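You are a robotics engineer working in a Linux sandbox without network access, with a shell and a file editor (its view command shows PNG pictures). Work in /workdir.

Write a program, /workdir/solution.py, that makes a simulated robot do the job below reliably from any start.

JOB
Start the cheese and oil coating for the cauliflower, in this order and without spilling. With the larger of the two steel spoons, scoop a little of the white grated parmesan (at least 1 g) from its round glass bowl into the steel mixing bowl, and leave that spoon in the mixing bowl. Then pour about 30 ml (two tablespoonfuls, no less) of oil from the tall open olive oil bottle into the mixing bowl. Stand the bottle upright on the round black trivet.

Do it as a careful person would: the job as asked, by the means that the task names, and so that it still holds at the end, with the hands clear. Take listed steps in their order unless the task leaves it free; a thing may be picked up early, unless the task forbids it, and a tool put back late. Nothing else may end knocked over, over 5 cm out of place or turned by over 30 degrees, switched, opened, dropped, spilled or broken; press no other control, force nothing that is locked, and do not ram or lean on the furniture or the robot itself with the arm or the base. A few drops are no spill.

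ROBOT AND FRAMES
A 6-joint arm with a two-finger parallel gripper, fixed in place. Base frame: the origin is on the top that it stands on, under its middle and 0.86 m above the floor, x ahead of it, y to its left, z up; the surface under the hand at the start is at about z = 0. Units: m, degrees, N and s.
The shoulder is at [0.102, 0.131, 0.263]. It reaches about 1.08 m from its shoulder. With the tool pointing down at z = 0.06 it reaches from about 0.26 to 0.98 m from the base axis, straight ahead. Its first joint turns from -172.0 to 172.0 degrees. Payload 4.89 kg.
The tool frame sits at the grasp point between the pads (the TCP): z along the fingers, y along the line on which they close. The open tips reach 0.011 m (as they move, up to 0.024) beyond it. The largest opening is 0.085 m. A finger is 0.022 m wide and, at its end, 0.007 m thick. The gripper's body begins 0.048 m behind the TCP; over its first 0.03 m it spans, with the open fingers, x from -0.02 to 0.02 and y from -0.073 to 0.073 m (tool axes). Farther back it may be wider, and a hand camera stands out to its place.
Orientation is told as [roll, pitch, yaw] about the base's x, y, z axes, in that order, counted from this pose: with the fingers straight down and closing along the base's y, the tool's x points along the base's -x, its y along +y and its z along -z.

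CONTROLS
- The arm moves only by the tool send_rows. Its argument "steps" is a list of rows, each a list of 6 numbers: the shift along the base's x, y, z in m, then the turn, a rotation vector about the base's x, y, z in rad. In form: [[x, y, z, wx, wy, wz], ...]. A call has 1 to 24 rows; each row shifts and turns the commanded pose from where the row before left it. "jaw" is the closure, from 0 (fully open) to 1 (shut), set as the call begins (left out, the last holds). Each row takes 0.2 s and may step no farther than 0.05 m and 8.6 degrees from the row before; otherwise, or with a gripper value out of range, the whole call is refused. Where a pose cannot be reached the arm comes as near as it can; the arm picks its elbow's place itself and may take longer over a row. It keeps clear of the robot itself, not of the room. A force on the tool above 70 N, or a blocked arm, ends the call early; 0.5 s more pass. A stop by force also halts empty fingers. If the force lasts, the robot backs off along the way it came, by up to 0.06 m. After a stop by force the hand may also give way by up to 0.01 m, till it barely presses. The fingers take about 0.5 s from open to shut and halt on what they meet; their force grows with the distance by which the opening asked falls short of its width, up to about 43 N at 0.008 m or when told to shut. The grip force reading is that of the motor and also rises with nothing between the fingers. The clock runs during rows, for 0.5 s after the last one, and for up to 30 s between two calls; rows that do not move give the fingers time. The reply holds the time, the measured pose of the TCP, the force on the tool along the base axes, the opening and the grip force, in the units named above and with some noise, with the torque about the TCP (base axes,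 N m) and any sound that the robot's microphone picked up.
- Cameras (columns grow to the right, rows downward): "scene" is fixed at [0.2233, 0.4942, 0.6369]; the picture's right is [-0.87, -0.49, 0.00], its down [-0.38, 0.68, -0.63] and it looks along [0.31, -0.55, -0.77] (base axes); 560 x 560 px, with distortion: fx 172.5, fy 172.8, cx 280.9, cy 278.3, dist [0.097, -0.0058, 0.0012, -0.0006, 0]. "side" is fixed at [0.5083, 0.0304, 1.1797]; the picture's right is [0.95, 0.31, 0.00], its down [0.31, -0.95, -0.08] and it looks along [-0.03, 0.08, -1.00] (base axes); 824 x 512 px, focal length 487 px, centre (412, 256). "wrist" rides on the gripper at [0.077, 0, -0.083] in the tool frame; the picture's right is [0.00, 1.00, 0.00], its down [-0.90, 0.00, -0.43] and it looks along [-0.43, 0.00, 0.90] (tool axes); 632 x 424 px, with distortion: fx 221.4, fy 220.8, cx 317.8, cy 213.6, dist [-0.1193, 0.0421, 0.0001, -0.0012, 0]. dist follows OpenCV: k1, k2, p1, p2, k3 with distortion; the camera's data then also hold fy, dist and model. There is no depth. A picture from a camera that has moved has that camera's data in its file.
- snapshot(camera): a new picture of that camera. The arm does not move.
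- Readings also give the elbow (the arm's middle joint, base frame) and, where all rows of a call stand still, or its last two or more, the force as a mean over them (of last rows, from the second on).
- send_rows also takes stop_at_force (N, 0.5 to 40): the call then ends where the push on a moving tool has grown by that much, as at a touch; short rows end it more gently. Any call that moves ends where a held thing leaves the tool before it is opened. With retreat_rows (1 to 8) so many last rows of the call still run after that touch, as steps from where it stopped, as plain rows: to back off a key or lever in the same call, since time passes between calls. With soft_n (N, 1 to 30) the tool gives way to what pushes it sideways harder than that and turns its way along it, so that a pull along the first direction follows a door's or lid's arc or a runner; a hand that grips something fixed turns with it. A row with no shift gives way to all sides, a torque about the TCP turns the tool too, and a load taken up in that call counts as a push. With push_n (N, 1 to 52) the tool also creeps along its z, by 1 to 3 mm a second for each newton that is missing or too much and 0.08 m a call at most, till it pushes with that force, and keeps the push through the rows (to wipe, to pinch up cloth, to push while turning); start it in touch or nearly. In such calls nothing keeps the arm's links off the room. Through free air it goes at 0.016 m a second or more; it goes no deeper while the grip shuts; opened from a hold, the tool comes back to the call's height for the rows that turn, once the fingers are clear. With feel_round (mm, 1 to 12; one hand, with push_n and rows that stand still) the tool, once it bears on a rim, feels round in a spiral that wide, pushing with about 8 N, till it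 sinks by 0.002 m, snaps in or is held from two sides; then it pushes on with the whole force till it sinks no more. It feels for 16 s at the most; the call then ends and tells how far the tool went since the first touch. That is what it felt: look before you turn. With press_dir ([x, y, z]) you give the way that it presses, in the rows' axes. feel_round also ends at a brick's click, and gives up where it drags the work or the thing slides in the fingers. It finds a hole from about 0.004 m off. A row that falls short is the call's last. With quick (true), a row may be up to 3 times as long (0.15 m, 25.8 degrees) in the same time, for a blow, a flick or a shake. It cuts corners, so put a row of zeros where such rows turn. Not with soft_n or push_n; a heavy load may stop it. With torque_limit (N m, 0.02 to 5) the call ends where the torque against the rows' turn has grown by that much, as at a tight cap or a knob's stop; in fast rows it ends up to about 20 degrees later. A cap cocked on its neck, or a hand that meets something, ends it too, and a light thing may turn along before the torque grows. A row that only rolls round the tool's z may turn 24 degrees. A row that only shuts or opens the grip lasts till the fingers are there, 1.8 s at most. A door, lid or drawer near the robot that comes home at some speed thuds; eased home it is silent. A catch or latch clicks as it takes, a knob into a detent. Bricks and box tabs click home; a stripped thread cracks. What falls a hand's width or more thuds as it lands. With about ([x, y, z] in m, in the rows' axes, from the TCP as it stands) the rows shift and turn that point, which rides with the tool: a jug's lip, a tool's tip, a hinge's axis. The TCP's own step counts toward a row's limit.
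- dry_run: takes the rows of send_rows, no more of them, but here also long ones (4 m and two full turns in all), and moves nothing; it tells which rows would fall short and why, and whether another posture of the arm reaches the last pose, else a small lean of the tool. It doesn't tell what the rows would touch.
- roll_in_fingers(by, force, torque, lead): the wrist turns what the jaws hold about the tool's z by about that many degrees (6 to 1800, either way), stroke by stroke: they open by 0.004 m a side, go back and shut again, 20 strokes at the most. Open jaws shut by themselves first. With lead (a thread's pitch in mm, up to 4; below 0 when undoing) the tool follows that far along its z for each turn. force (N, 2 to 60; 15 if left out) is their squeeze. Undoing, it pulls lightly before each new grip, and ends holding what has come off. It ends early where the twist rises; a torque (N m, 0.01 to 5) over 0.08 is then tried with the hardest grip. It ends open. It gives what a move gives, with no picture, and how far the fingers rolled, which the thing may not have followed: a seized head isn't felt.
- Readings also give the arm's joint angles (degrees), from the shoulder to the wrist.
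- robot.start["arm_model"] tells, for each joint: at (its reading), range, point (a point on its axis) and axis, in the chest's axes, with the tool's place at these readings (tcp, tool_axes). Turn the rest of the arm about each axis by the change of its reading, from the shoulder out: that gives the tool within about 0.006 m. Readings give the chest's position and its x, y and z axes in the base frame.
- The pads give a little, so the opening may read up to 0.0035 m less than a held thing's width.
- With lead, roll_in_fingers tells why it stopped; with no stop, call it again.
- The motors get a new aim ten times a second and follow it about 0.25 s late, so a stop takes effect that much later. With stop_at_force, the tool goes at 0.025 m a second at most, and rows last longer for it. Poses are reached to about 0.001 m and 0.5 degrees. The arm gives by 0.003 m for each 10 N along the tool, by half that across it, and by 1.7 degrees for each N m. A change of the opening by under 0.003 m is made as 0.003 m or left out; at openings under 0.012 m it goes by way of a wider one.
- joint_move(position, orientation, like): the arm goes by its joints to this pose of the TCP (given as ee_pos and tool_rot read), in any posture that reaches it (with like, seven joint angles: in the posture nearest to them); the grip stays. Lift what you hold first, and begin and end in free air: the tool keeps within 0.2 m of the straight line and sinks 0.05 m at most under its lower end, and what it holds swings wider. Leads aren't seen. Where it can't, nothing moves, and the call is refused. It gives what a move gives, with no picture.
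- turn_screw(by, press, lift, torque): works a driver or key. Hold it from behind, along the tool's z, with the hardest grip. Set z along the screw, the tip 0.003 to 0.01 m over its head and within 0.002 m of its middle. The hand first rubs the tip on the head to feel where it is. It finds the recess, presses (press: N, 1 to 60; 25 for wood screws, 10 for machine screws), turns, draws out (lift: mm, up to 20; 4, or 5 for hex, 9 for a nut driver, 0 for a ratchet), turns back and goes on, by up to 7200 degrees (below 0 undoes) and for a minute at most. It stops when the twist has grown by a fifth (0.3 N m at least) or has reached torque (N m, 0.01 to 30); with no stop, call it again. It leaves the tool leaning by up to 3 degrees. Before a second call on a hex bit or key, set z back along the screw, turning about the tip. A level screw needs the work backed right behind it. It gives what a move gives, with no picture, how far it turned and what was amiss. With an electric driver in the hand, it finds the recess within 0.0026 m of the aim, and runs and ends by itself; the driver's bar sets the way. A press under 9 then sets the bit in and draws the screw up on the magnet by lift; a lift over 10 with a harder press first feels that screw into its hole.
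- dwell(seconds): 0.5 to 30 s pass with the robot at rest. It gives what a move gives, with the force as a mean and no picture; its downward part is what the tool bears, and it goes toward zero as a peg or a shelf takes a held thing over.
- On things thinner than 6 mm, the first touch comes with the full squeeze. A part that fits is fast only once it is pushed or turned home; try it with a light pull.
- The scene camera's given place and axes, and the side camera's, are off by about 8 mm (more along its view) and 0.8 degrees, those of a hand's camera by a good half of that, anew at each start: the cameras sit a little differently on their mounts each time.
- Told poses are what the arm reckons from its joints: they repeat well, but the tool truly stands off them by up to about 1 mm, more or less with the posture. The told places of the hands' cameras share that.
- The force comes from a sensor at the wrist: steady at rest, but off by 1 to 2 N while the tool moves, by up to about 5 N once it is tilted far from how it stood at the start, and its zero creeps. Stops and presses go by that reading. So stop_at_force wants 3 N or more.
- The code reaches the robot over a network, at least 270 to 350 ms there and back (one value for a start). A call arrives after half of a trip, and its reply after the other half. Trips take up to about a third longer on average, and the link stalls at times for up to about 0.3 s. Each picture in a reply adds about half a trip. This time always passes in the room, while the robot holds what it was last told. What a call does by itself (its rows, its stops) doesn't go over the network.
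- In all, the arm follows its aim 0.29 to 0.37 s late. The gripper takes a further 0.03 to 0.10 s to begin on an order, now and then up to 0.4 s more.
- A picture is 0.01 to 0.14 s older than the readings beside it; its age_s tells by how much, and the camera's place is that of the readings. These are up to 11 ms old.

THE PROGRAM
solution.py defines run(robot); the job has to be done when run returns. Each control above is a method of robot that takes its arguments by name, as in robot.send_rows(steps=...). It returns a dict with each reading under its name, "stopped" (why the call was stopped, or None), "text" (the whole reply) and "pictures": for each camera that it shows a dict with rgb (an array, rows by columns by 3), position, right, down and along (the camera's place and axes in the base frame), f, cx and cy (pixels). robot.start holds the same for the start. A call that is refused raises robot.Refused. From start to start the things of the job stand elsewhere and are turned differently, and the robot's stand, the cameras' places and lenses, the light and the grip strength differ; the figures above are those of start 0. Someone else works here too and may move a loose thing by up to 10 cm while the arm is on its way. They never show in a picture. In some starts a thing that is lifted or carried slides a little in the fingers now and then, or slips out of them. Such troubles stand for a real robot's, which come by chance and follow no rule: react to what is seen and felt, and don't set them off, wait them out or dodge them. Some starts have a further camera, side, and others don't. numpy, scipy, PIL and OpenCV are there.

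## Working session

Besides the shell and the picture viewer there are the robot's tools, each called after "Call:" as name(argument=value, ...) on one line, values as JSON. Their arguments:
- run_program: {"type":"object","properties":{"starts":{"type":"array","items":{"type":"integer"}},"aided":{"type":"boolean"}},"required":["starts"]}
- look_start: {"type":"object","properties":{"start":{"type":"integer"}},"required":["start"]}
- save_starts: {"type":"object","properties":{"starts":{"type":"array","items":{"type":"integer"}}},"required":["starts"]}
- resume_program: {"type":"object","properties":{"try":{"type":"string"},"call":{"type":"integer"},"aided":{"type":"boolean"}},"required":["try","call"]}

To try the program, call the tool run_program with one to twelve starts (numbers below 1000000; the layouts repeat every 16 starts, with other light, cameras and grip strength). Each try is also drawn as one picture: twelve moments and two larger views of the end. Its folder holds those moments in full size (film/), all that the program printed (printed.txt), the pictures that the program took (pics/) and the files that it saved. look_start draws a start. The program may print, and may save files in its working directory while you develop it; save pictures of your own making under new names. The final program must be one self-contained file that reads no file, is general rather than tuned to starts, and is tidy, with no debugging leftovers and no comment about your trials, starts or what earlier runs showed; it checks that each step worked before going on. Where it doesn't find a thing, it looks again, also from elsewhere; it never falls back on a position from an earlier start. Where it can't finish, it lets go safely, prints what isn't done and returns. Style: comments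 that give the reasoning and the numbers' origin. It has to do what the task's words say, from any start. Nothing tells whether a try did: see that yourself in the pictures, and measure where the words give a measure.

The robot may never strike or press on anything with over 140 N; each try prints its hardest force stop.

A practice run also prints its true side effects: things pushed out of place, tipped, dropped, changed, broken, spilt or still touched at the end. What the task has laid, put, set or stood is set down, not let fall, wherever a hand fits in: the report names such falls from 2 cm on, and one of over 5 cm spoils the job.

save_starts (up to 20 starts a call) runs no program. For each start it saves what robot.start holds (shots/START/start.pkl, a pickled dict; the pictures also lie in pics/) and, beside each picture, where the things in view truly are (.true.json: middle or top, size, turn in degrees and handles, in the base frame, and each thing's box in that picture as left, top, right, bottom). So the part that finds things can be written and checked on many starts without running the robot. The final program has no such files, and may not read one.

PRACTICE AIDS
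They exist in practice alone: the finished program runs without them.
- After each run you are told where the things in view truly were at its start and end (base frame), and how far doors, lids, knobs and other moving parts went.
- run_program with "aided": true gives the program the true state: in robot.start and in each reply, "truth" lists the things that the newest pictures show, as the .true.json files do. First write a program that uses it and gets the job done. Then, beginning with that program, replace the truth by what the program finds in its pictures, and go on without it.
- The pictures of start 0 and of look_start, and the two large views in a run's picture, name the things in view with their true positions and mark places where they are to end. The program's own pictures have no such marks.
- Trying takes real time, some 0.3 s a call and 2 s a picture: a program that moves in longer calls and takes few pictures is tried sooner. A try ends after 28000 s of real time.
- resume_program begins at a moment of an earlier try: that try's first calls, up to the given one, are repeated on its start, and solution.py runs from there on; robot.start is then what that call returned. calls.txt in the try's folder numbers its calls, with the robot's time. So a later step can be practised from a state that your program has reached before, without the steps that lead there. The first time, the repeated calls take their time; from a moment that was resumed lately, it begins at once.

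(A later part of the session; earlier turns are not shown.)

```bash
cd /workdir/dev; cat p1_arm.py
```

```text
from itertools import combinations

import cv2
import numpy as np
from scipy.ndimage import gaussian_filter1d
from scipy.optimize import least_squares
from scipy.spatial.transform import Rotation


class Trouble(Exception):
    """A step did not work out; the message says what was seen or felt."""


# ---------------------------------------------------------------- geometry

X, Y, UP = np.eye(3)
TOOL_AT_ZERO = np.diag([-1.0, 1.0, -1.0])     # the tool's axes where tool_rot reads 0, 0, 0


def sin(degrees):
    return np.sin(np.radians(degrees))


def cos(degrees):
    return np.cos(np.radians(degrees))


def wrap(degrees, period=360.0):
    return (degrees + period / 2) % period - period / 2


def heading(azimuth):
    return np.stack([cos(azimuth), sin(azimuth), np.zeros(np.shape(azimuth))], -1)


def azimuth_of(vector):
    return np.degrees(np.arctan2(vector[1], vector[0]))


def flat(point):
    return np.array([point[0], point[1], 0.0])


def turn(axis, degrees):
    return Rotation.from_rotvec(np.radians(degrees) * np.asarray(axis, float)).as_matrix()


def pose(position, axes):
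    T = np.eye(4)
    T[:3, :3], T[:3, 3] = axes, position
    return T


def shifted(T, by):
    return pose(T[:3, 3] + by, T[:3, :3])


def apply(T, points):
    return points @ T[:3, :3].T + T[:3, 3]


def step_between(A, B):
    """Shift (m) and rotation vector (rad) that lead from pose A to pose B, in base axes."""
    return B[:3, 3] - A[:3, 3], Rotation.from_matrix(B[:3, :3] @ A[:3, :3].T).as_rotvec()


def apart(A, B):
    """Distance (m) and angle (degrees) between two poses."""
    shift, spin = step_between(A, B)
    return np.linalg.norm(shift), np.degrees(np.linalg.norm(spin))


def blend(A, B, share):
    shift, spin = step_between(A, B)
    return pose(A[:3, 3] + share * shift, Rotation.from_rotvec(share * spin).as_matrix() @ A[:3, :3])


def line(A, B, count=6):
    return [blend(A, B, share) for share in np.linspace(0, 1, count)]


def fingers_down(azimuth, lean=0.0):
    """Tool axes with the fingers leaning toward the azimuth and the camera on the far side from it."""
    return turn(UP, azimuth) @ turn(Y, -lean) @ TOOL_AT_ZERO


def fingers_level(azimuth, dip=0.0):
    """Tool axes with the fingers along the azimuth and dipped, closing sideways, the camera on top."""
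    return turn(UP, azimuth) @ turn(Y, dip) @ np.column_stack([UP, -Y, X])


# ---------------------------------------------------------------- the arm

# Link lengths and joint ranges as arm_model gives them (its third joint is a dummy).
SHOULDER = np.array([0.06, 0.0, 0.263])
UPPER_ARM, FOREARM, WRIST_SIDE, WRIST_DROP, HAND = 0.425, 0.392, 0.134, 0.100, 0.242
JOINT_RANGE = np.array([[-170, 170], [-95, 112], [2, 164], [-66, 273], [-170, 170], [-175, 175]])
# The wrist has two postures. With level fingers the usual one hangs the forearm's end 0.1 m
# under the tool, in the table; the flipped one carries it 0.1 m above.
USUAL, FLIPPED = 1, -1
CAMERA = np.array([0.077, 0.0, -0.083])       # tool frame, from the robot's description
CAMERA_LEAN = 25.5                            # degrees from the tool's z toward the fingers
FULL_OPENING = 0.085
TIP_REACH = 0.024                             # nearly shut finger tips beyond the TCP
CLUTTER = 0.05                                # dishes and utensils on the table are lower than this


def joints_for(T, posture):
    """The six joint angles for a tool pose, or None where it is out of reach or near a limit."""
    z = T[:3, 2]
    wrist = T[:3, 3] - HAND * z - SHOULDER
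    radius = np.hypot(wrist[0], wrist[1])
    if radius < WRIST_SIDE + 0.05:
        return None
    base = azimuth_of(wrist) - np.degrees(np.arcsin(WRIST_SIDE / radius))
    ahead, left = heading(base), heading(base + 90)
    bend = posture * np.degrees(np.arccos(np.clip(z @ left, -1, 1)))
    if not 20 < abs(bend) < 160:              # a stretched wrist is singular
        return None
    swing = np.degrees(np.arctan2(-posture * z[2], posture * z @ ahead))
    drop = sin(swing) * ahead + cos(swing) * UP
    end = wrist - WRIST_SIDE * left - WRIST_DROP * drop
    stretch = (end @ end - UPPER_ARM ** 2 - FOREARM ** 2) / (2 * UPPER_ARM * FOREARM)
    if abs(stretch) > cos(12):                # so is a stretched elbow
        return None
    elbow = np.degrees(np.arccos(stretch))
    lift = np.degrees(np.arctan2(end @ ahead, end[2])
                      - np.arctan2(FOREARM * sin(elbow), UPPER_ARM + FOREARM * cos(elbow)))
    middle = JOINT_RANGE[3].mean()
    q = np.array([wrap(base), lift, elbow, middle + wrap(lift + elbow + 90 - swing - middle), bend,
                  np.degrees(np.arctan2(T[:3, 0] @ np.cross(drop, z), -T[:3, 0] @ drop))])
    return q if np.all(q > JOINT_RANGE[:, 0] + 4) and np.all(q < JOINT_RANGE[:, 1] - 4) else None


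def links(q):
    """The tool's pose for six joint angles, and balls (x, y, z, radius) that wrap forearm and wrist."""
    ahead, left = heading(q[0]), heading(q[0] + 90)
    elbow = SHOULDER + UPPER_ARM * (sin(q[1]) * ahead + cos(q[1]) * UP)
    end = elbow + FOREARM * (sin(q[1] + q[2]) * ahead + cos(q[1] + q[2]) * UP)
    swing = q[1] + q[2] - q[3] + 90
    drop = sin(swing) * ahead + cos(swing) * UP
    z = sin(q[4]) * (cos(swing) * ahead - sin(swing) * UP) + cos(q[4]) * left
    x = -cos(q[5]) * drop + sin(q[5]) * np.cross(drop, z)
    knee = end + WRIST_SIDE * left
    wrist = knee + WRIST_DROP * drop
    # The housings are 0.08 m thick and their caps stand 0.06 m beyond the axes' crossings.
    centres = [end + share * (elbow - end) for share in (0.15, 0.3, 0.5)]
    centres += [end - 0.025 * left, end + 0.06 * left, knee - 0.025 * drop, knee + 0.04 * drop]
    centres += [wrist + along * z for along in (-0.025, 0.03, 0.08, 0.125)]
    return (pose(wrist + HAND * z, np.column_stack([x, np.cross(z, x), z])),
            np.column_stack([centres, np.full(len(centres), 0.05)]))


def swing(A, B, posture):
    """The tool's path when all joints turn evenly; it cannot wind up a joint or cross the base."""
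    start, goal = joints_for(A, posture), joints_for(B, posture)
    if start is None or goal is None:
        return [A, B]
    count = 2 + int(np.abs(goal - start).max() / 5)
    return [A] + [links(q)[0] for q in np.linspace(start, goal, count)[1:-1]] + [B]


def hand_balls(opening):
    """Balls in the tool frame that wrap palm, knuckles, pads and camera."""
    wide = 0.030 + 0.3 * opening              # the knuckles reach 0.073 m when fully open
    fingers = [[0, side * y, z, radius] for side in (-1, 1) for y, z, radius in ((wide, -0.04, 0.022), (opening / 2, 0.005, 0.02))]
    return np.array(fingers + [[0, 0, -0.082, 0.042], [*CAMERA, 0.026], [0.045, 0, -0.105, 0.025]])


def clearance(balls, posts, floor=CLUTTER):
    """Least gap between balls and the floor height or upright cylinders (x, y, radius, height)."""
    gap = np.min(balls[:, 2] - balls[:, 3]) - floor
    for x, y, radius, height in posts:
        aside = np.maximum(np.hypot(balls[:, 0] - x, balls[:, 1] - y) - radius, 0)
        gap = min(gap, np.min(np.hypot(aside, np.maximum(balls[:, 2] - height, 0)) - balls[:, 3]))
    return gap


def carried(T, balls):
    return np.column_stack([apply(T, balls[:, :3]), balls[:, 3]])


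class Arm:
    """Keeps the commanded pose and turns paths of tool poses into calls of send_rows."""

    def __init__(self, robot):
        self.robot = robot
        self.note(robot.start)
        self.aim = self.tool.copy()

    def note(self, reply):
        self.reply = reply
        axes = Rotation.from_euler('xyz', reply['tool_rot'], degrees=True).as_matrix() @ TOOL_AT_ZERO
        self.tool = pose(reply['ee_pos'], axes)
        self.joints = np.delete(reply['joint angles'], 2)
        self.posture = USUAL if self.joints[4] > 0 else FLIPPED
        self.gap = reply['finger_gap']
        return reply

    def send(self, poses, **options):
        """One call with a row for each pose. Tells whether it ran through and the tool arrived."""
        rows = [np.concatenate(step_between(A, B)).tolist() for A, B in zip([self.aim] + poses, poses)]
        stopped = self.note(self.robot.send_rows(steps=rows, **options))['stopped']
        distance, angle = apart(self.tool, poses[-1])
        arrived = not stopped and distance < 0.008 and angle < 3
        self.aim = (poses[-1] if arrived else self.tool).copy()
        return arrived

    def follow(self, path, speed=0.2, spin=38.0, **options):
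        """Pass through the poses at up to speed (m/s) and spin (degrees/s).

        The arm rests between calls, so each call eases in and out by itself.
        """
        path = [self.aim] + list(path)
        spans = np.array([apart(A, B) for A, B in zip(path, path[1:])]) / [speed, spin]
        clock = np.concatenate([[0], np.cumsum(spans.max(1) + 1e-6)])
        calls = int(np.ceil(clock[-1] / 4.2))             # 24 rows of 0.2 s, less the easing
        for call in range(calls):
            count = int(np.ceil(clock[-1] / calls / 0.2)) + 2
            pace = np.minimum(np.minimum(np.arange(count), np.arange(count)[::-1]) + 1, 3)
            times = (call + np.cumsum(pace) / pace.sum()) * clock[-1] / calls
            places = np.interp(times, clock, np.arange(len(path)))
            starts = np.minimum(places.astype(int), len(path) - 2)
            if not self.send([blend(path[i], path[i + 1], at - i) for i, at in zip(starts, places)], **options):
                return False
        return True

    def go(self, path, speed=0.2, spin=38.0, **options):
        if not self.follow(path, speed, spin, **options):
            raise Trouble(f"the arm did not arrive ({self.reply['stopped'] or 'it fell short'})")

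    def grip(self, opening):
        """Set the fingers; an opening of 0 squeezes with all their force."""
        self.send([self.aim] * 2, jaw=float(np.clip(1 - opening / FULL_OPENING, 0, 1)))

    def change_posture(self, T, posture):
        angles = np.degrees(Rotation.from_matrix(T[:3, :3] @ TOOL_AT_ZERO.T).as_euler('xyz'))
        self.note(self.robot.joint_move(position=T[:3, 3].tolist(), orientation=angles.tolist(),
                                        like=np.insert(joints_for(T, posture), 2, 0).tolist()))
        arrived = apart(self.tool, T)[0] < 0.008 and self.posture == posture
        self.aim = (T if arrived else self.tool).copy()
        if not arrived:
            raise Trouble('the wrist did not turn over')

    def bearing(self, seconds=0.5):
        """Mean upward force on the resting tool. Its zero jumps with each move, so only changes count."""
        return self.note(self.robot.dwell(seconds=seconds))['mean force'][2]
```

```bash
cd /workdir/dev; cat p2_vis.py
```

```text
# ---------------------------------------------------------------- pictures

def blur(image, sigma):
    return cv2.GaussianBlur(image, (0, 0), sigma)


def box(xs, ys, zs):
    return np.array([[x, y, z] for x in xs for y in ys for z in zs], float)


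def hand_parts(opening):
    """Convex parts of the hand that show in its camera, as corner points in the tool frame."""
    parts = [box((-0.02, 0.033), (-0.036, 0.036), (-0.07, -0.058))]
    for side in (-1, 1):
        pad = side * (opening / 2 + np.array([-0.001, 0.009]))
        parts.append(box((-0.012, 0.012), pad, (-0.03, TIP_REACH - 1.7 * opening ** 2)))
        parts.append(np.vstack([box((-0.019, 0.019), pad + side * np.array([-0.002, 0.014]), (-0.03,)),
                                box((-0.019, 0.019), (side * 0.01, side * 0.07), (-0.07,))]))
    return parts


class View:
    """One picture of the hand camera. Its place is the told one, corrected by the shared mount."""

    def __init__(self, picture, mount, tool, blocking):
        self.rgb = picture['rgb'].astype(np.float32)
        self.grey = np.log(self.rgb.mean(2) + 10)         # in logs, contrast does not depend on the light
        axes = np.column_stack([picture['right'], picture['down'], picture['along']])
        self.told = pose(picture['position'], Rotation.from_matrix(axes).as_matrix())
        self.focal = np.array([picture['f'], picture.get('fy', picture['f'])])
        self.middle = np.array([picture['cx'], picture['cy']])
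        self.lens = picture.get('dist', np.zeros(5))
        self.mount, self.tool = mount, tool
        self.slopes = cv2.merge([cv2.Sobel(blur(self.grey, 0.7), cv2.CV_32F, *order, scale=1 / 8)
                                 for order in ((1, 0), (0, 1))])
        self.free = self.free_of([apply(tool, part) for part in blocking])

    @property
    def camera(self):
        return self.told @ self.mount

    def pixels(self, points):
        """Column and row of base-frame points, by OpenCV's lens model."""
        camera = self.camera
        seen = (points - camera[:3, 3]) @ camera[:3, :3]
        depth = np.maximum(seen[..., 2], 0.2 * np.abs(seen[..., :2]).max(-1) + 1e-6)   # behind means far outside
        x, y = seen[..., 0] / depth, seen[..., 1] / depth
        r2 = np.minimum(x * x + y * y, 5.0)               # the picture's corners lie at about 3
        k1, k2, p1, p2, k3 = self.lens
        gain = 1 + r2 * (k1 + r2 * (k2 + r2 * k3))
        bent = [x * gain + 2 * p1 * x * y + p2 * (r2 + 2 * x * x), y * gain + p1 * (r2 + 2 * y * y) + 2 * p2 * x * y]
        return (np.stack(bent, -1) * self.focal + self.middle).astype(np.float32)

    def free_of(self, parts):
        """A picture that is 1 where none of these convex parts is in the way."""
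        blocked = np.zeros(self.grey.shape, np.uint8)
        for corners in parts:
            edges = corners[:, None, None] + np.linspace(0, 1, 5)[:, None] * (corners[None] - corners[:, None])[:, :, None]
            cv2.fillConvexPoly(blocked, cv2.convexHull(self.pixels(edges).reshape(-1, 2).astype(np.int32)), 1)
        blocked[[0, -1]] = blocked[:, [0, -1]] = 1
        return 1 - cv2.dilate(blocked, np.ones((7, 7))).astype(np.float32)


def read(image, pixels):
    """The image's values at an array of pixel places; 0 outside."""
    rows = pixels.reshape(-1, pixels.shape[-2], 2)
    parts = [cv2.remap(image, rows[at:at + 30000], None, cv2.INTER_LINEAR) for at in range(0, len(rows), 30000)]
    return np.concatenate(parts).reshape(pixels.shape[:-1] + image.shape[2:])


def level_grid(centre, half, step):
    """Points of a level square round the centre; columns run along x and rows along y."""
    ticks = np.arange(-round(half / step), round(half / step) + 1) * step
    return centre + ticks[None, :, None] * X + ticks[:, None, None] * Y


def table_ties(views, centre):
    """Patches of the table's grain that two views share, as (view, view, ray, ray) in camera axes."""
    step, patch, slack = 0.0015, 16, 10                   # 5 cm patches may be 15 mm apart
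    grid = level_grid(flat(centre), 0.75, step)
    maps = []
    for view in views:
        pixels, eye = view.pixels(grid), view.camera[:3, 3]
        grain = read(view.grey, pixels)
        usable = (read(view.free, pixels) > 0.99) & (np.linalg.norm(grid - flat(eye), axis=2) < 1.3 * eye[2])
        maps.append((np.tanh((blur(grain, 1.2) - blur(grain, 6)) / 0.05),
                     cv2.erode(usable.astype(np.uint8), np.ones((49, 49)), borderValue=0)))
    ties, wide = [], patch + slack
    for i, j in combinations(range(len(views)), 2):
        (first, usable), (second, usable_too) = maps[i], maps[j]
        for row, column in 24 * np.argwhere((usable & usable_too)[::24, ::24]):
            if min(row, column) < wide or max(row, column) >= len(grid) - wide:
                continue
            match = cv2.matchTemplate(second[row - wide:row + wide + 1, column - wide:column + wide + 1],
                                      first[row - patch:row + patch + 1, column - patch:column + patch + 1],
                                      cv2.TM_CCOEFF_NORMED)
            _, best, _, (u, v) = cv2.minMaxLoc(match)
            if best < 0.5 or not (0 < u < 2 * slack and 0 < v < 2 * slack):
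                continue
            m = match[v - 1:v + 2, u - 1:u + 2]
            twist = (m[0, 0] + m[2, 2] - m[0, 2] - m[2, 0]) / 4
            curve = np.array([[m[1, 0] + m[1, 2] - 2 * best, twist], [twist, m[0, 1] + m[2, 1] - 2 * best]])
            if np.linalg.eigvalsh(curve)[1] > -0.02:      # a mere line fixes one direction only
                continue
            offset = [u - slack, v - slack] - np.linalg.solve(curve, [m[1, 2] - m[1, 0], m[2, 1] - m[0, 1]]) / 2
            point = grid[row, column]
            ties.append((i, j, apply(np.linalg.inv(views[i].camera), point),
                         apply(np.linalg.inv(views[j].camera), point + flat(offset * step))))
    return ties


def calibrate(views, mount):
    """Set the mount's error (some 5 mm and half a degree) so that the views agree on the table top.

    Returns the number of patches that then agree within a millimetre.
    """
    told = np.array([view.told for view in views])
    error, agreeing = np.zeros(6), 0
    for _ in range(2):
        ties = table_ties(views, told[:, :3, 3].mean(0))
        if len(ties) < 30:
            break
        first, second, first_ray, second_ray = map(np.array, zip(*ties))

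        def misses(error):
            cameras = told @ pose(error[:3], Rotation.from_rotvec(error[3:]).as_matrix())
            spots = []
            for which, rays in ((first, first_ray), (second, second_ray)):
                eye, ray = cameras[which, :3, 3], np.einsum('nij,nj->ni', cameras[which, :3, :3], rays)
                spots.append(eye[:, :2] - ray[:, :2] * eye[:, 2:] / ray[:, 2:])
            # The last terms keep the error near its stated size where the views leave it open.
            return np.concatenate([1000 * (spots[0] - spots[1]).ravel(), error / 0.01])

        for scale in (3, 1, 0.5):                         # mm; things on the table and the floor are outliers
            error = least_squares(misses, error, loss='cauchy', f_scale=scale, x_scale=0.01).x
        mount[:] = pose(error[:3], Rotation.from_rotvec(error[3:]).as_matrix())
        agreeing = np.sum(np.linalg.norm(misses(error)[:-6].reshape(-1, 2), axis=1) < 1)
    return agreeing


# ---------------------------------------------------------------- the things' shapes

def strokes(points, length):
    """A polyline cut into even strokes of about that length: an array [stroke, end, xyz]."""
    way = np.concatenate([[0], np.cumsum(np.linalg.norm(np.diff(points, axis=0), axis=1))])
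    marks = np.linspace(0, way[-1], max(2, round(way[-1] / length) + 1))
    points = np.column_stack([np.interp(marks, way, column) for column in points.T])
    return np.stack([points[:-1], points[1:]], 1)


def ring(radius, height):
    return strokes(radius * heading(np.linspace(0, 360, 91)) + height * UP, radius / 10)


# All sizes are measured in close pictures of the things. Each thing's origin is on the table under its middle.
BOWL_RADIUS, BOWL_HEIGHT = 0.080, 0.078
GLASS_RADIUS, GLASS_HEIGHT, HEAP_RADIUS, HEAP_HEIGHT = 0.053, 0.044, 0.038, 0.022
TRIVET_RADIUS, TRIVET_HEIGHT = 0.090, 0.018
CAULIFLOWER_RADIUS, CAULIFLOWER_HEIGHT = 0.085, 0.11
RIMS = {'mixing bowl': ring(BOWL_RADIUS, BOWL_HEIGHT),
        'parmesan': np.vstack([ring(GLASS_RADIUS - 0.001, GLASS_HEIGHT), ring(HEAP_RADIUS, HEAP_HEIGHT)]),
        'trivet': ring(TRIVET_RADIUS - 0.001, TRIVET_HEIGHT - 0.002)}

# The large spoon as it lies, handle to tip: place along it, half width, height of the edge.
# The teaspoon is a quarter shorter, so this outline does not fit it.
SPOON_EDGE = np.array([[-95.5, 0, 2], [-94, 3.4, 2], [-91, 5.7, 2], [-85, 6, 2], [-65, 5.7, 3], [-45, 4.9, 6], [-20, 3.6, 11],
                       [0, 2.6, 14], [18, 2.1, 16], [30, 2.9, 16], [33, 4.9, 15], [36, 8.9, 15], [40, 13, 15],
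                       [45, 16.2, 14], [50, 18.1, 14], [56, 19.4, 14], [62, 19.8, 14], [68, 19.5, 14], [74, 18.3, 14],
                       [80, 16.2, 14], [85, 13.4, 14], [90, 9.4, 14], [93, 6.2, 14], [94.5, 3.4, 14], [94.7, 0, 14]]) / 1000
SPOON = strokes(np.vstack([SPOON_EDGE, SPOON_EDGE[-2::-1] * [1, -1, 1]]), 0.004)
SPOON_HANDLE, SPOON_BOWL = SPOON[SPOON[:, 0, 0] < 0.03], SPOON[SPOON[:, 0, 0] >= 0.03]
SPOON_TIP = SPOON_EDGE[-1]
# No edges are expected 13 mm beside the spoon or in line with it; ribs and long edges fail that.
ROUND_SPOON = np.vstack([strokes(SPOON_EDGE[3:-4] * [1, side, 1] + side * 0.013 * Y, 0.008) for side in (-1, 1)]
                        + [strokes(np.array([[0.105, side, 0], [0.135, side, 0]]) * [end, 0.004, 1], 0.008)
                           for side in (-1, 1) for end in (-1, 1)])

# The bottle, foot to mouth: height, half width across the flats, radius of the corners.
BOTTLE_SHAPE = np.array([[4, 29.7, 11], [186, 29.7, 11], [194, 29.4, 11], [202, 27.6, 11], [212, 21.9, 12],
                         [222, 16.6, 15], [230, 13.8, 13.8], [286, 13.8, 13.8]]) / 1000
BOTTLE_WIDTH, BOTTLE_HEIGHT, BOTTLE_WALL = 0.061, 0.288, 0.0023
LABELS = {1: (0.026, 0.167), -1: (0.022, 0.147)}      # half width and top of the front (+x) and the back label


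def on_spoon(along):
    """The point of the spoon's midline at that place."""
    return np.array([along, 0, np.interp(along, SPOON_EDGE[:, 0], SPOON_EDGE[:, 2])])


def spoon_at(centre, azimuth, ahead, height, pitch):
    """The spoon's pose with its tip that far ahead of the centre and that high, pitched tip down."""
    axes = turn(UP, azimuth) @ turn(Y, pitch)
    return pose(flat(centre) + ahead * heading(azimuth) + height * UP - axes @ SPOON_TIP, axes)


def bottle_section(height, normal, inset=0.0):
    """The point of the bottle's rounded square at a height where its wall faces that way (radians)."""
    half, corner = (np.interp(height, BOTTLE_SHAPE[:, 0], BOTTLE_SHAPE[:, k]) - inset for k in (1, 2))
    return np.stack(np.broadcast_arrays(*[(half - corner) * np.sign(part) + corner * part
                                          for part in (np.cos(normal), np.sin(normal))], height), -1)


def bottle_outline(view, poses):
    """The bottle's two side contours as this view sees them, for each pose."""
    heights = np.concatenate([np.arange(4, 180, 11), np.arange(180, 236, 3), np.arange(236, 287, 8)]) / 1000
    eye = np.einsum('nji,nj->ni', poses[:, :3, :3], view.camera[:3, 3] - poses[:, :3, 3])[:, None]
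    bearing, distance = np.arctan2(eye[..., 1], eye[..., 0]), np.hypot(eye[..., 0], eye[..., 1])
    sides = []
    for side in (-1, 1):
        normal = bearing + side * np.pi / 2 + 0 * heights
        for _ in range(3):                    # the contour lies where the wall's tangent plane meets the eye
            facing = np.stack([np.cos(normal), np.sin(normal), 0 * normal], -1)
            low, high = ((bottle_section(heights + by, normal) * facing).sum(-1) for by in (-0.003, 0.003))
            reach = (low + high) / 2 + (high - low) / 0.006 * (eye[..., 2] - heights)
            normal = bearing + side * np.arccos(np.clip(reach / distance, -1, 1))
        contour = bottle_section(heights, normal)
        sides.append(np.stack([contour[:, :-1], contour[:, 1:]], 2))
    return np.einsum('nij,nsej->nsei', poses[:, :3, :3], np.concatenate(sides, 1)) + poses[:, None, None, :3, 3]


# What each thing blocks of the picture when it is held (convex parts), and balls that wrap it.
HIDES = {'spoon': [box((-0.095, 0.035), (-0.007, 0.007), (0, 0.016)), SPOON_BOWL[::3, 0] * [1.05, 1.15, 1.3]],
         'bottle': [bottle_section(np.array(heights)[:, None], np.radians(np.arange(15, 360, 30))).reshape(-1, 3)
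                    for heights in ((0.0, 0.19, 0.202, 0.228), (0.228, BOTTLE_HEIGHT))]}
WRAPS = {'spoon': np.array([[*on_spoon(along), 0.012 if along < 0.04 else 0.02]
                            for along in (-0.088, -0.06, -0.035, -0.01, 0.02, 0.05, 0.078)]),
         'bottle': np.array([[0, 0, height, radius] for height, radius in (
             (0.025, 0.04), (0.07, 0.04), (0.11, 0.04), (0.15, 0.04), (0.19, 0.036), (0.225, 0.022), (0.255, 0.017),
             (0.28, 0.017))])}


# ---------------------------------------------------------------- matching shapes to pictures

FAINT = 0.03                                  # slope of the log brightness per pixel that wood grain reaches


def edge_match(view, outline):
    """For each stroke, how well an edge of the picture runs along it (-1 to 1), and whether it is seen."""
    ends = view.pixels(outline)
    middle, along = ends.mean(-2), ends[..., 1, :] - ends[..., 0, :]
    along /= np.linalg.norm(along, axis=-1, keepdims=True) + 1e-6
    slope = read(view.slopes, middle)
    across = slope[..., 0] * along[..., 1] - slope[..., 1] * along[..., 0]
    lengthwise = (slope * along).sum(-1)
    return (np.abs(across) - np.abs(lengthwise)) / (np.hypot(across, lengthwise) + 2 * FAINT), read(view.free, middle)


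def outline_score(views, outline, enough=0.6):
    """Mean edge match of outlines [..., stroke, end, xyz], which may be given as a function of the view.

    It is cut where less than enough of an outline shows, for a mostly hidden one proves little.
    """
    total = seen = 0
    for view in views:
        match, free = edge_match(view, outline(view) if callable(outline) else outline)
        total, seen = total + (match * free).mean(-1), seen + free.mean(-1)
    return total / np.maximum(seen, enough)


def poses_of(rows):
    """Poses for rows of x, y, z, azimuth, pitch and roll."""
    T = np.tile(np.eye(4), (len(rows), 1, 1))
    T[:, :3, :3], T[:, :3, 3] = Rotation.from_euler('ZYX', rows[:, 3:], degrees=True).as_matrix(), rows[:, :3]
    return T


def placed(poses, outline):
    return np.einsum('nij,sej->nsei', poses[:, :3, :3], outline) + poses[:, None, None, :3, 3]


def fit(score, start, slack, pivot=(0, 0, 0), rounds=9):
    """The pose near start with the best score, and that score. The score takes many poses at once.

    Slack gives the likely shifts (m) and turns about the pivot (degrees) in the thing's own axes.
    Each round tries a cloud of poses and shrinks it, so that near false peaks are passed over.
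    """
    random = np.random.default_rng(0)
    best, spread, pivot = np.zeros(6), np.array(slack, float), pose(pivot, np.eye(3))
    for _ in range(rounds):
        rows = best + spread * np.vstack([np.zeros(6), random.normal(size=(40 * np.count_nonzero(slack), 6))])
        poses = start @ pivot @ poses_of(rows) @ np.linalg.inv(pivot)
        scores = score(poses)
        best, spread = rows[np.argmax(scores)], 0.68 * spread
    return poses[np.argmax(scores)], scores.max()


def best_of(hits):
    return max(hits, key=lambda hit: hit[1])


def from_above(views, grid, measure):
    """Mean over the views of measure(view, pixels) on a level grid. Near, steep views count most."""
    total = weight = 0
    for view in views:
        pixels, offset = view.pixels(grid), view.camera[:3, 3] - grid
        sharpness = offset[..., 2] / (offset * offset).sum(-1)        # pixels per metre, but for a factor
        steep = np.hypot(offset[..., 0], offset[..., 1]) < 2 * offset[..., 2]
        share = read(view.free, pixels) * steep * sharpness ** 2
        total, weight = total + share * measure(view, pixels), weight + share
    return total / np.maximum(weight, 1e-6)


def edge_direction(view, pixels):
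    """Edges as complex numbers with twice their angle, so that dark-to-light equals light-to-dark."""
    down, right = np.gradient(blur(read(view.grey, pixels), 0.8))
    slope = right + 1j * down
    return slope ** 2 / (np.abs(slope) ** 2 + FAINT ** 2)


def whiteness(view, pixels):
    """1 for white food, 0 for what is less than half as bright in its weakest colour."""
    white = max(np.percentile(view.rgb.min(2), 99.5), 170)
    return np.clip((read(view.rgb, pixels).min(-1) / white - 0.5) / 0.3, 0, 1)


def greenness(view, pixels):
    """Near 1 on the labels' deep green, 0 on oil and on the pale glass."""
    colour = np.log(read(view.rgb, pixels) + 10)
    return np.clip((colour[..., 1] - colour[..., [0, 2]].max(-1) - 0.1) / 0.15, 0, 1)


def stands_out(view, pixels, step):
    """1 where the picture differs from the median colour round it: on small things, not along big edges."""
    colour = (45 * np.log(read(view.rgb, pixels) + 10)).astype(np.uint8)
    usual = cv2.medianBlur(colour, 2 * round(0.035 / step) + 1)
    return np.tanh(np.abs(colour - usual.astype(np.float32)).max(-1) / 45 / 0.2)


def gather(image, points, step, weights=1.0):
    """Weighted mean of a level grid's image over these points, with their origin at each cell."""
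    cells = np.round(points[:, 1::-1] / step).astype(int)
    half = np.abs(cells).max()
    kernel = np.zeros((2 * half + 1,) * 2, np.float32)
    np.add.at(kernel, tuple(cells.T + half), weights / len(cells))
    return cv2.filter2D(image.astype(np.float32), -1, kernel, borderType=cv2.BORDER_CONSTANT)


def band(inner, outer):
    points = level_grid(np.zeros(3), outer, 0.001).reshape(-1, 3)
    radii = np.linalg.norm(points, axis=1)
    return points[(radii >= inner) & (radii <= outer)]


def outline_map(edges, outline, step):
    """How well the edge directions fit the outline with its origin at each cell."""
    along = outline[:, 1] - outline[:, 0]
    expected = -np.exp(2j * np.arctan2(along[:, 1], along[:, 0]))
    return sum(gather(part(edges), outline.mean(1), step, part(expected)) for part in (np.real, np.imag))


def peaks(scores, count, spacing):
    """Row and column of the highest cells that lie at least spacing cells apart."""
    scores = scores.astype(np.float32)
    for _ in range(count):
        column, row = cv2.minMaxLoc(scores)[3]
        yield row, column
        cv2.circle(scores, (column, row), int(spacing), -1e9, -1)


def search_grid(centre, half, height, margin):
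    step = float(np.clip(half / 100, 0.0015, 0.0025))     # about a pixel, in close and in far views
    return level_grid(flat(centre) + height * UP, half + margin, step), step


def standing(point, azimuth=0.0):
    return pose(flat(point), turn(UP, azimuth))


# ---------------------------------------------------------------- finding the things
# Each finder searches a square round a centre and returns the thing's pose and a score.

def fit_rim(views, name, near):
    return fit(lambda poses: outline_score(views, placed(poses, RIMS[name])), standing(near),
               [0.002, 0.002, 0, 0, 0, 0], rounds=6)


def find_bowl(views, centre, half):
    grid, step = search_grid(centre, half, BOWL_HEIGHT, BOWL_RADIUS)
    scores = outline_map(from_above(views, grid, edge_direction), RIMS['mixing bowl'], step)
    return best_of(fit_rim(views, 'mixing bowl', grid[cell]) for cell in peaks(scores, 3, 0.03 / step))


def find_trivet(views, centre, half):
    """A ring whose inside is filled with parallel ribs."""
    grid, step = search_grid(centre, half, TRIVET_HEIGHT - 0.002, TRIVET_RADIUS)
    edges = from_above(views, grid, edge_direction)
    ribs = np.hypot(*(gather(part(edges), band(0, 0.07), step) for part in (np.real, np.imag)))
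    cell = next(peaks(outline_map(edges, RIMS['trivet'], step) + np.minimum(ribs, 0.4), 1, 1))
    T, score = fit_rim(views, 'trivet', grid[cell])
    return T, score * min(1, ribs[cell] / 0.2)


def find_parmesan(views, centre, half):
    """A round white heap inside a glass rim. Salt, butter and timer are smaller or lack the rim."""
    grid, step = search_grid(centre, half, HEAP_HEIGHT, GLASS_RADIUS)
    white = from_above(views, grid, whiteness)
    heap = gather(white, band(0.6 * HEAP_RADIUS, 0.9 * HEAP_RADIUS), step) - gather(white, band(0.044, 0.055), step)
    fits = [(fit_rim(views, 'parmesan', grid[cell]), heap[cell]) for cell in peaks(heap, 4, 0.04 / step)]
    return best_of((T, score * share) for (T, score), share in fits)


def find_cauliflower(views, centre, half):
    grid, step = search_grid(centre, half, 0.6 * CAULIFLOWER_HEIGHT, CAULIFLOWER_RADIUS)
    white = from_above(views, grid, whiteness)
    scores = gather(white, band(0, 0.065), step) - gather(white, band(0.085, 0.11), step)
    cell = next(peaks(scores, 1, 1))
    return standing(grid[cell]), scores[cell]


def spoon_score(views, poses):
    """The worse of handle and bowl counts most, for many things have a long edge or a round one."""
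    handle, bowl, around = (outline_score(views, placed(poses, part)) for part in (SPOON_HANDLE, SPOON_BOWL, ROUND_SPOON))
    return (handle + bowl + np.minimum(handle, bowl)) / 3 - np.maximum(around, 0)


def lying_spoons(views, centre, half):
    """Where the large spoon may lie flat: poses and scores, best first."""
    grid, step = search_grid(centre, half, 0.009, SPOON_TIP[0])
    marks = from_above(views, grid, lambda view, pixels: stands_out(view, pixels, step))
    points = band(0, 0.12)
    outside = np.hypot(np.maximum(np.abs(points[:, 1]) - np.interp(points[:, 0], *SPOON_EDGE.T[:2]), 0),
                       np.maximum(np.abs(points[:, 0]) - SPOON_TIP[0], 0))
    parts = [points[(outside == 0) & part] for part in (points[:, 0] < 0.03, points[:, 1] > 0.008, points[:, 1] < -0.008)]
    parts.append(points[(outside > 0.007) & (outside < 0.02)])
    best, azimuths = np.full(marks.shape, -1.0), np.zeros(marks.shape)
    for azimuth in range(0, 360, 4):
        handle, left, right, around = (gather(marks, part @ turn(UP, azimuth).T, step) for part in parts)
        scores = np.sqrt(np.abs(handle * np.minimum(left, right))) - 1.5 * around
        azimuths[scores > best] = azimuth
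        best = np.maximum(best, scores)
    best[np.linalg.norm(grid, axis=2) > 1.05] = -1        # fingers that point down reach no farther
    hits = []
    for cell in peaks(best, 5, 0.03 / step):
        T, score = fit_spoon(views, standing(grid[cell], azimuths[cell]), [0.003, 0.003, 0, 2, 0, 0], rounds=7)
        hits.append((T, score + best[cell]))
    return sorted(hits, key=lambda hit: -hit[1])


def find_spoon(views, centre, half):
    return lying_spoons(views, centre, half)[0]


def fit_spoon(views, start, slack, pivot=(0, 0, 0), rounds=9):
    return fit(lambda poses: spoon_score(views, poses), start, slack, pivot, rounds)


def cheese_on(view, spoon):
    """The share of the spoon's bowl that is heaped with white grains."""
    points = band(0, 0.015) * [1.7, 1, 0] + on_spoon(0.066) + 0.002 * UP
    pixels = view.pixels(apply(spoon, points))
    return (whiteness(view, pixels) * read(view.free_of([]), pixels)).mean()


def dark_column(view, feet):
    """How much darker the picture is along upright lines over these feet than to both sides of them."""
    aside = np.cross(feet - view.camera[:3, 3], UP)
    aside *= 0.055 / (np.linalg.norm(aside, axis=-1, keepdims=True) + 1e-6)
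    darkness = cv2.erode(blur(np.log(view.rgb[..., [0, 2]].mean(2) + 10), 1), np.ones((3, 3)))    # wipes out the print
    total = seen = 0
    for height in np.linspace(0.02, 0.12, 6):
        pixels = [view.pixels(feet + height * UP + side * aside) for side in (-1, 0, 1)]
        left, middle, right = (read(darkness, place) for place in pixels)
        free = np.min([read(view.free, place) for place in pixels], 0)
        total, seen = total + free * np.clip(np.minimum(left, right) - middle, -0.2, 0.6), seen + free
    return total / 6, seen / 6


def fit_bottle(views, start, slack, pivot=(0, 0, 0), rounds=9):
    return fit(lambda poses: outline_score(views, lambda view: bottle_outline(view, poses)), start, slack, pivot, rounds)


def find_bottle(views, centre, half):
    """The standing bottle: a dark column of oil in all views, and the contours of its glass."""
    step = 0.008
    grid = level_grid(flat(centre), half, step)
    dark, seen = np.sum([dark_column(view, grid) for view in views], 0)
    scores = blur(dark / (seen + 0.5), 1)
    fits = [(fit_bottle(views, standing(grid[cell], azimuth), [0.006, 0.006, 0, 10, 0, 0]), scores[cell])
            for cell in peaks(scores, 3, 0.06 / step) for azimuth in (0, 30, 60)]
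    return best_of((T, score + darker) for (T, score), darker in fits)


# Each finder with the score that it must reach: about two thirds of what the true thing gets.
FINDERS = {'mixing bowl': (find_bowl, 0.38), 'parmesan': (find_parmesan, 0.2), 'trivet': (find_trivet, 0.3),
           'bottle': (find_bottle, 0.62), 'spoon': (find_spoon, 0.58)}


# ---------------------------------------------------------------- the oil

def facing_label(views, bottle):
    """The same pose, turned by quarter turns so that its x axis comes out of the front label."""
    wall = box([BOTTLE_WIDTH / 2], np.linspace(-0.018, 0.018, 13), np.linspace(0.02, 0.115, 20))
    turned = [bottle @ pose(np.zeros(3), turn(UP, 90 * quarter)) for quarter in range(4)]
    green, light, seen = np.zeros((3, 4))
    for quarter, T in enumerate(turned):
        for view in views:
            toward, pixels = flat(view.camera[:3, 3] - T[:3, 3]), view.pixels(apply(T, wall))
            share = read(view.free, pixels).mean() * max(toward @ T[:3, 0] / np.linalg.norm(toward) - 0.4, 0)
            green[quarter] += share * greenness(view, pixels).mean()
            light[quarter] += share * (np.median(read(view.grey, pixels)) - np.median(view.grey) + 0.6)
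            seen[quarter] += share
    # The front label is green, the back one white; oil is over 0.6 darker (in logs) than the room.
    green, light = green / (seen + 0.02), light / (seen + 0.02)
    return turned[np.argmax(green + np.roll(light, 2) - np.roll(np.abs(green), 1) - np.roll(np.abs(green), -1))]


def surface_match(view, bottle, levels):
    """For each oil level: the summed edge match of the surface's rim, and how many of its strokes show."""
    rim = strokes(bottle_section(0.1, np.radians(np.arange(5, 370, 10)), BOTTLE_WALL) * [1, 1, 0], 0.002)
    rim = rim - (rim @ bottle[2, :3])[..., None] * UP / bottle[2, 2]                   # level in the room
    outline = apply(bottle, rim + levels[:, None, None, None] * UP)
    match, free = edge_match(view, outline)
    eye, pixels = apply(np.linalg.inv(bottle), view.camera[:3, 3]), view.pixels(outline.mean(-2))
    for side, (half, top) in LABELS.items():
        if side * eye[0] > BOTTLE_WIDTH / 2:
            label = box([side * BOTTLE_WIDTH / 2], (-half, half), (0.01, top))
            free = free * read(view.free_of([apply(bottle, label)]), pixels)
    # An edge with green right under it belongs to a label that shows through the glass.
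    label_edge = greenness(view, view.pixels(outline.mean(-2) - 0.0015 * UP))
    return (match * free * (1 - label_edge)).sum(-1), free.sum(-1)


def oil_level(sightings, lowest, highest):
    """The oil's height in the bottle and its score, from pairs of a view and the bottle's pose in it."""
    levels = np.arange(lowest, highest, 0.0001)
    match, seen = np.sum([surface_match(view, bottle, levels) for view, bottle in sightings], 0)
    scores = gaussian_filter1d(match / (seen + 15), 7)    # joins the two flanks of the bright meniscus
    return levels[np.argmax(scores)], scores.max()


class Oil:
    """How much the bottle holds and how it runs out, from its inner shape in slices."""

    # The stream in ml/s is RATE * (excess - HELD_BACK) ** POWER, where excess is the ml above the lip.
    RATE, HELD_BACK, POWER = 0.0167, 40.0, 1.3

    def __init__(self):
        cell, lip = 0.0005, 0.0105
        heights, across = np.meshgrid(np.arange(0.008, BOTTLE_HEIGHT, cell), np.arange(-0.03, 0.03, cell) + cell / 2,
                                      indexing='ij')
        half, corner = (np.interp(heights, BOTTLE_SHAPE[:, 0], BOTTLE_SHAPE[:, k]) - BOTTLE_WALL for k in (1, 2))
        into_corner = np.maximum(np.abs(across) - half + corner, 0)
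        widths = 2 * (half - corner + np.sqrt(np.maximum(corner ** 2 - into_corner ** 2, 0))) * (np.abs(across) < half)
        volumes = widths * cell ** 2 * 1e6
        self.levels, self.filled = heights[:, 0], np.cumsum(volumes.sum(1))
        self.tilts = np.arange(60, 100, 0.5)
        self.kept = np.array([volumes[(heights - BOTTLE_HEIGHT) * cos(tilt) < (across - lip) * sin(tilt)].sum()
                              for tilt in self.tilts])

    def volume(self, level):
        return np.interp(level, self.levels, self.filled)

    def level(self, volume):
        return np.interp(volume, self.filled, self.levels)

    def tilt_for(self, volume, excess):
        return np.interp(excess - volume, -self.kept, self.tilts)

    def run_out(self, volume, tilt):
        """Seconds and the ml that have left by then, at a steady tilt."""
        excess, gone = volume - np.interp(tilt, self.tilts, self.kept), np.arange(0, 60, 0.5)
        rates = self.RATE * np.maximum(excess - gone - self.HELD_BACK, 10) ** self.POWER
        return np.concatenate([[0], np.cumsum(0.5 / rates[:-1])]), gone
```

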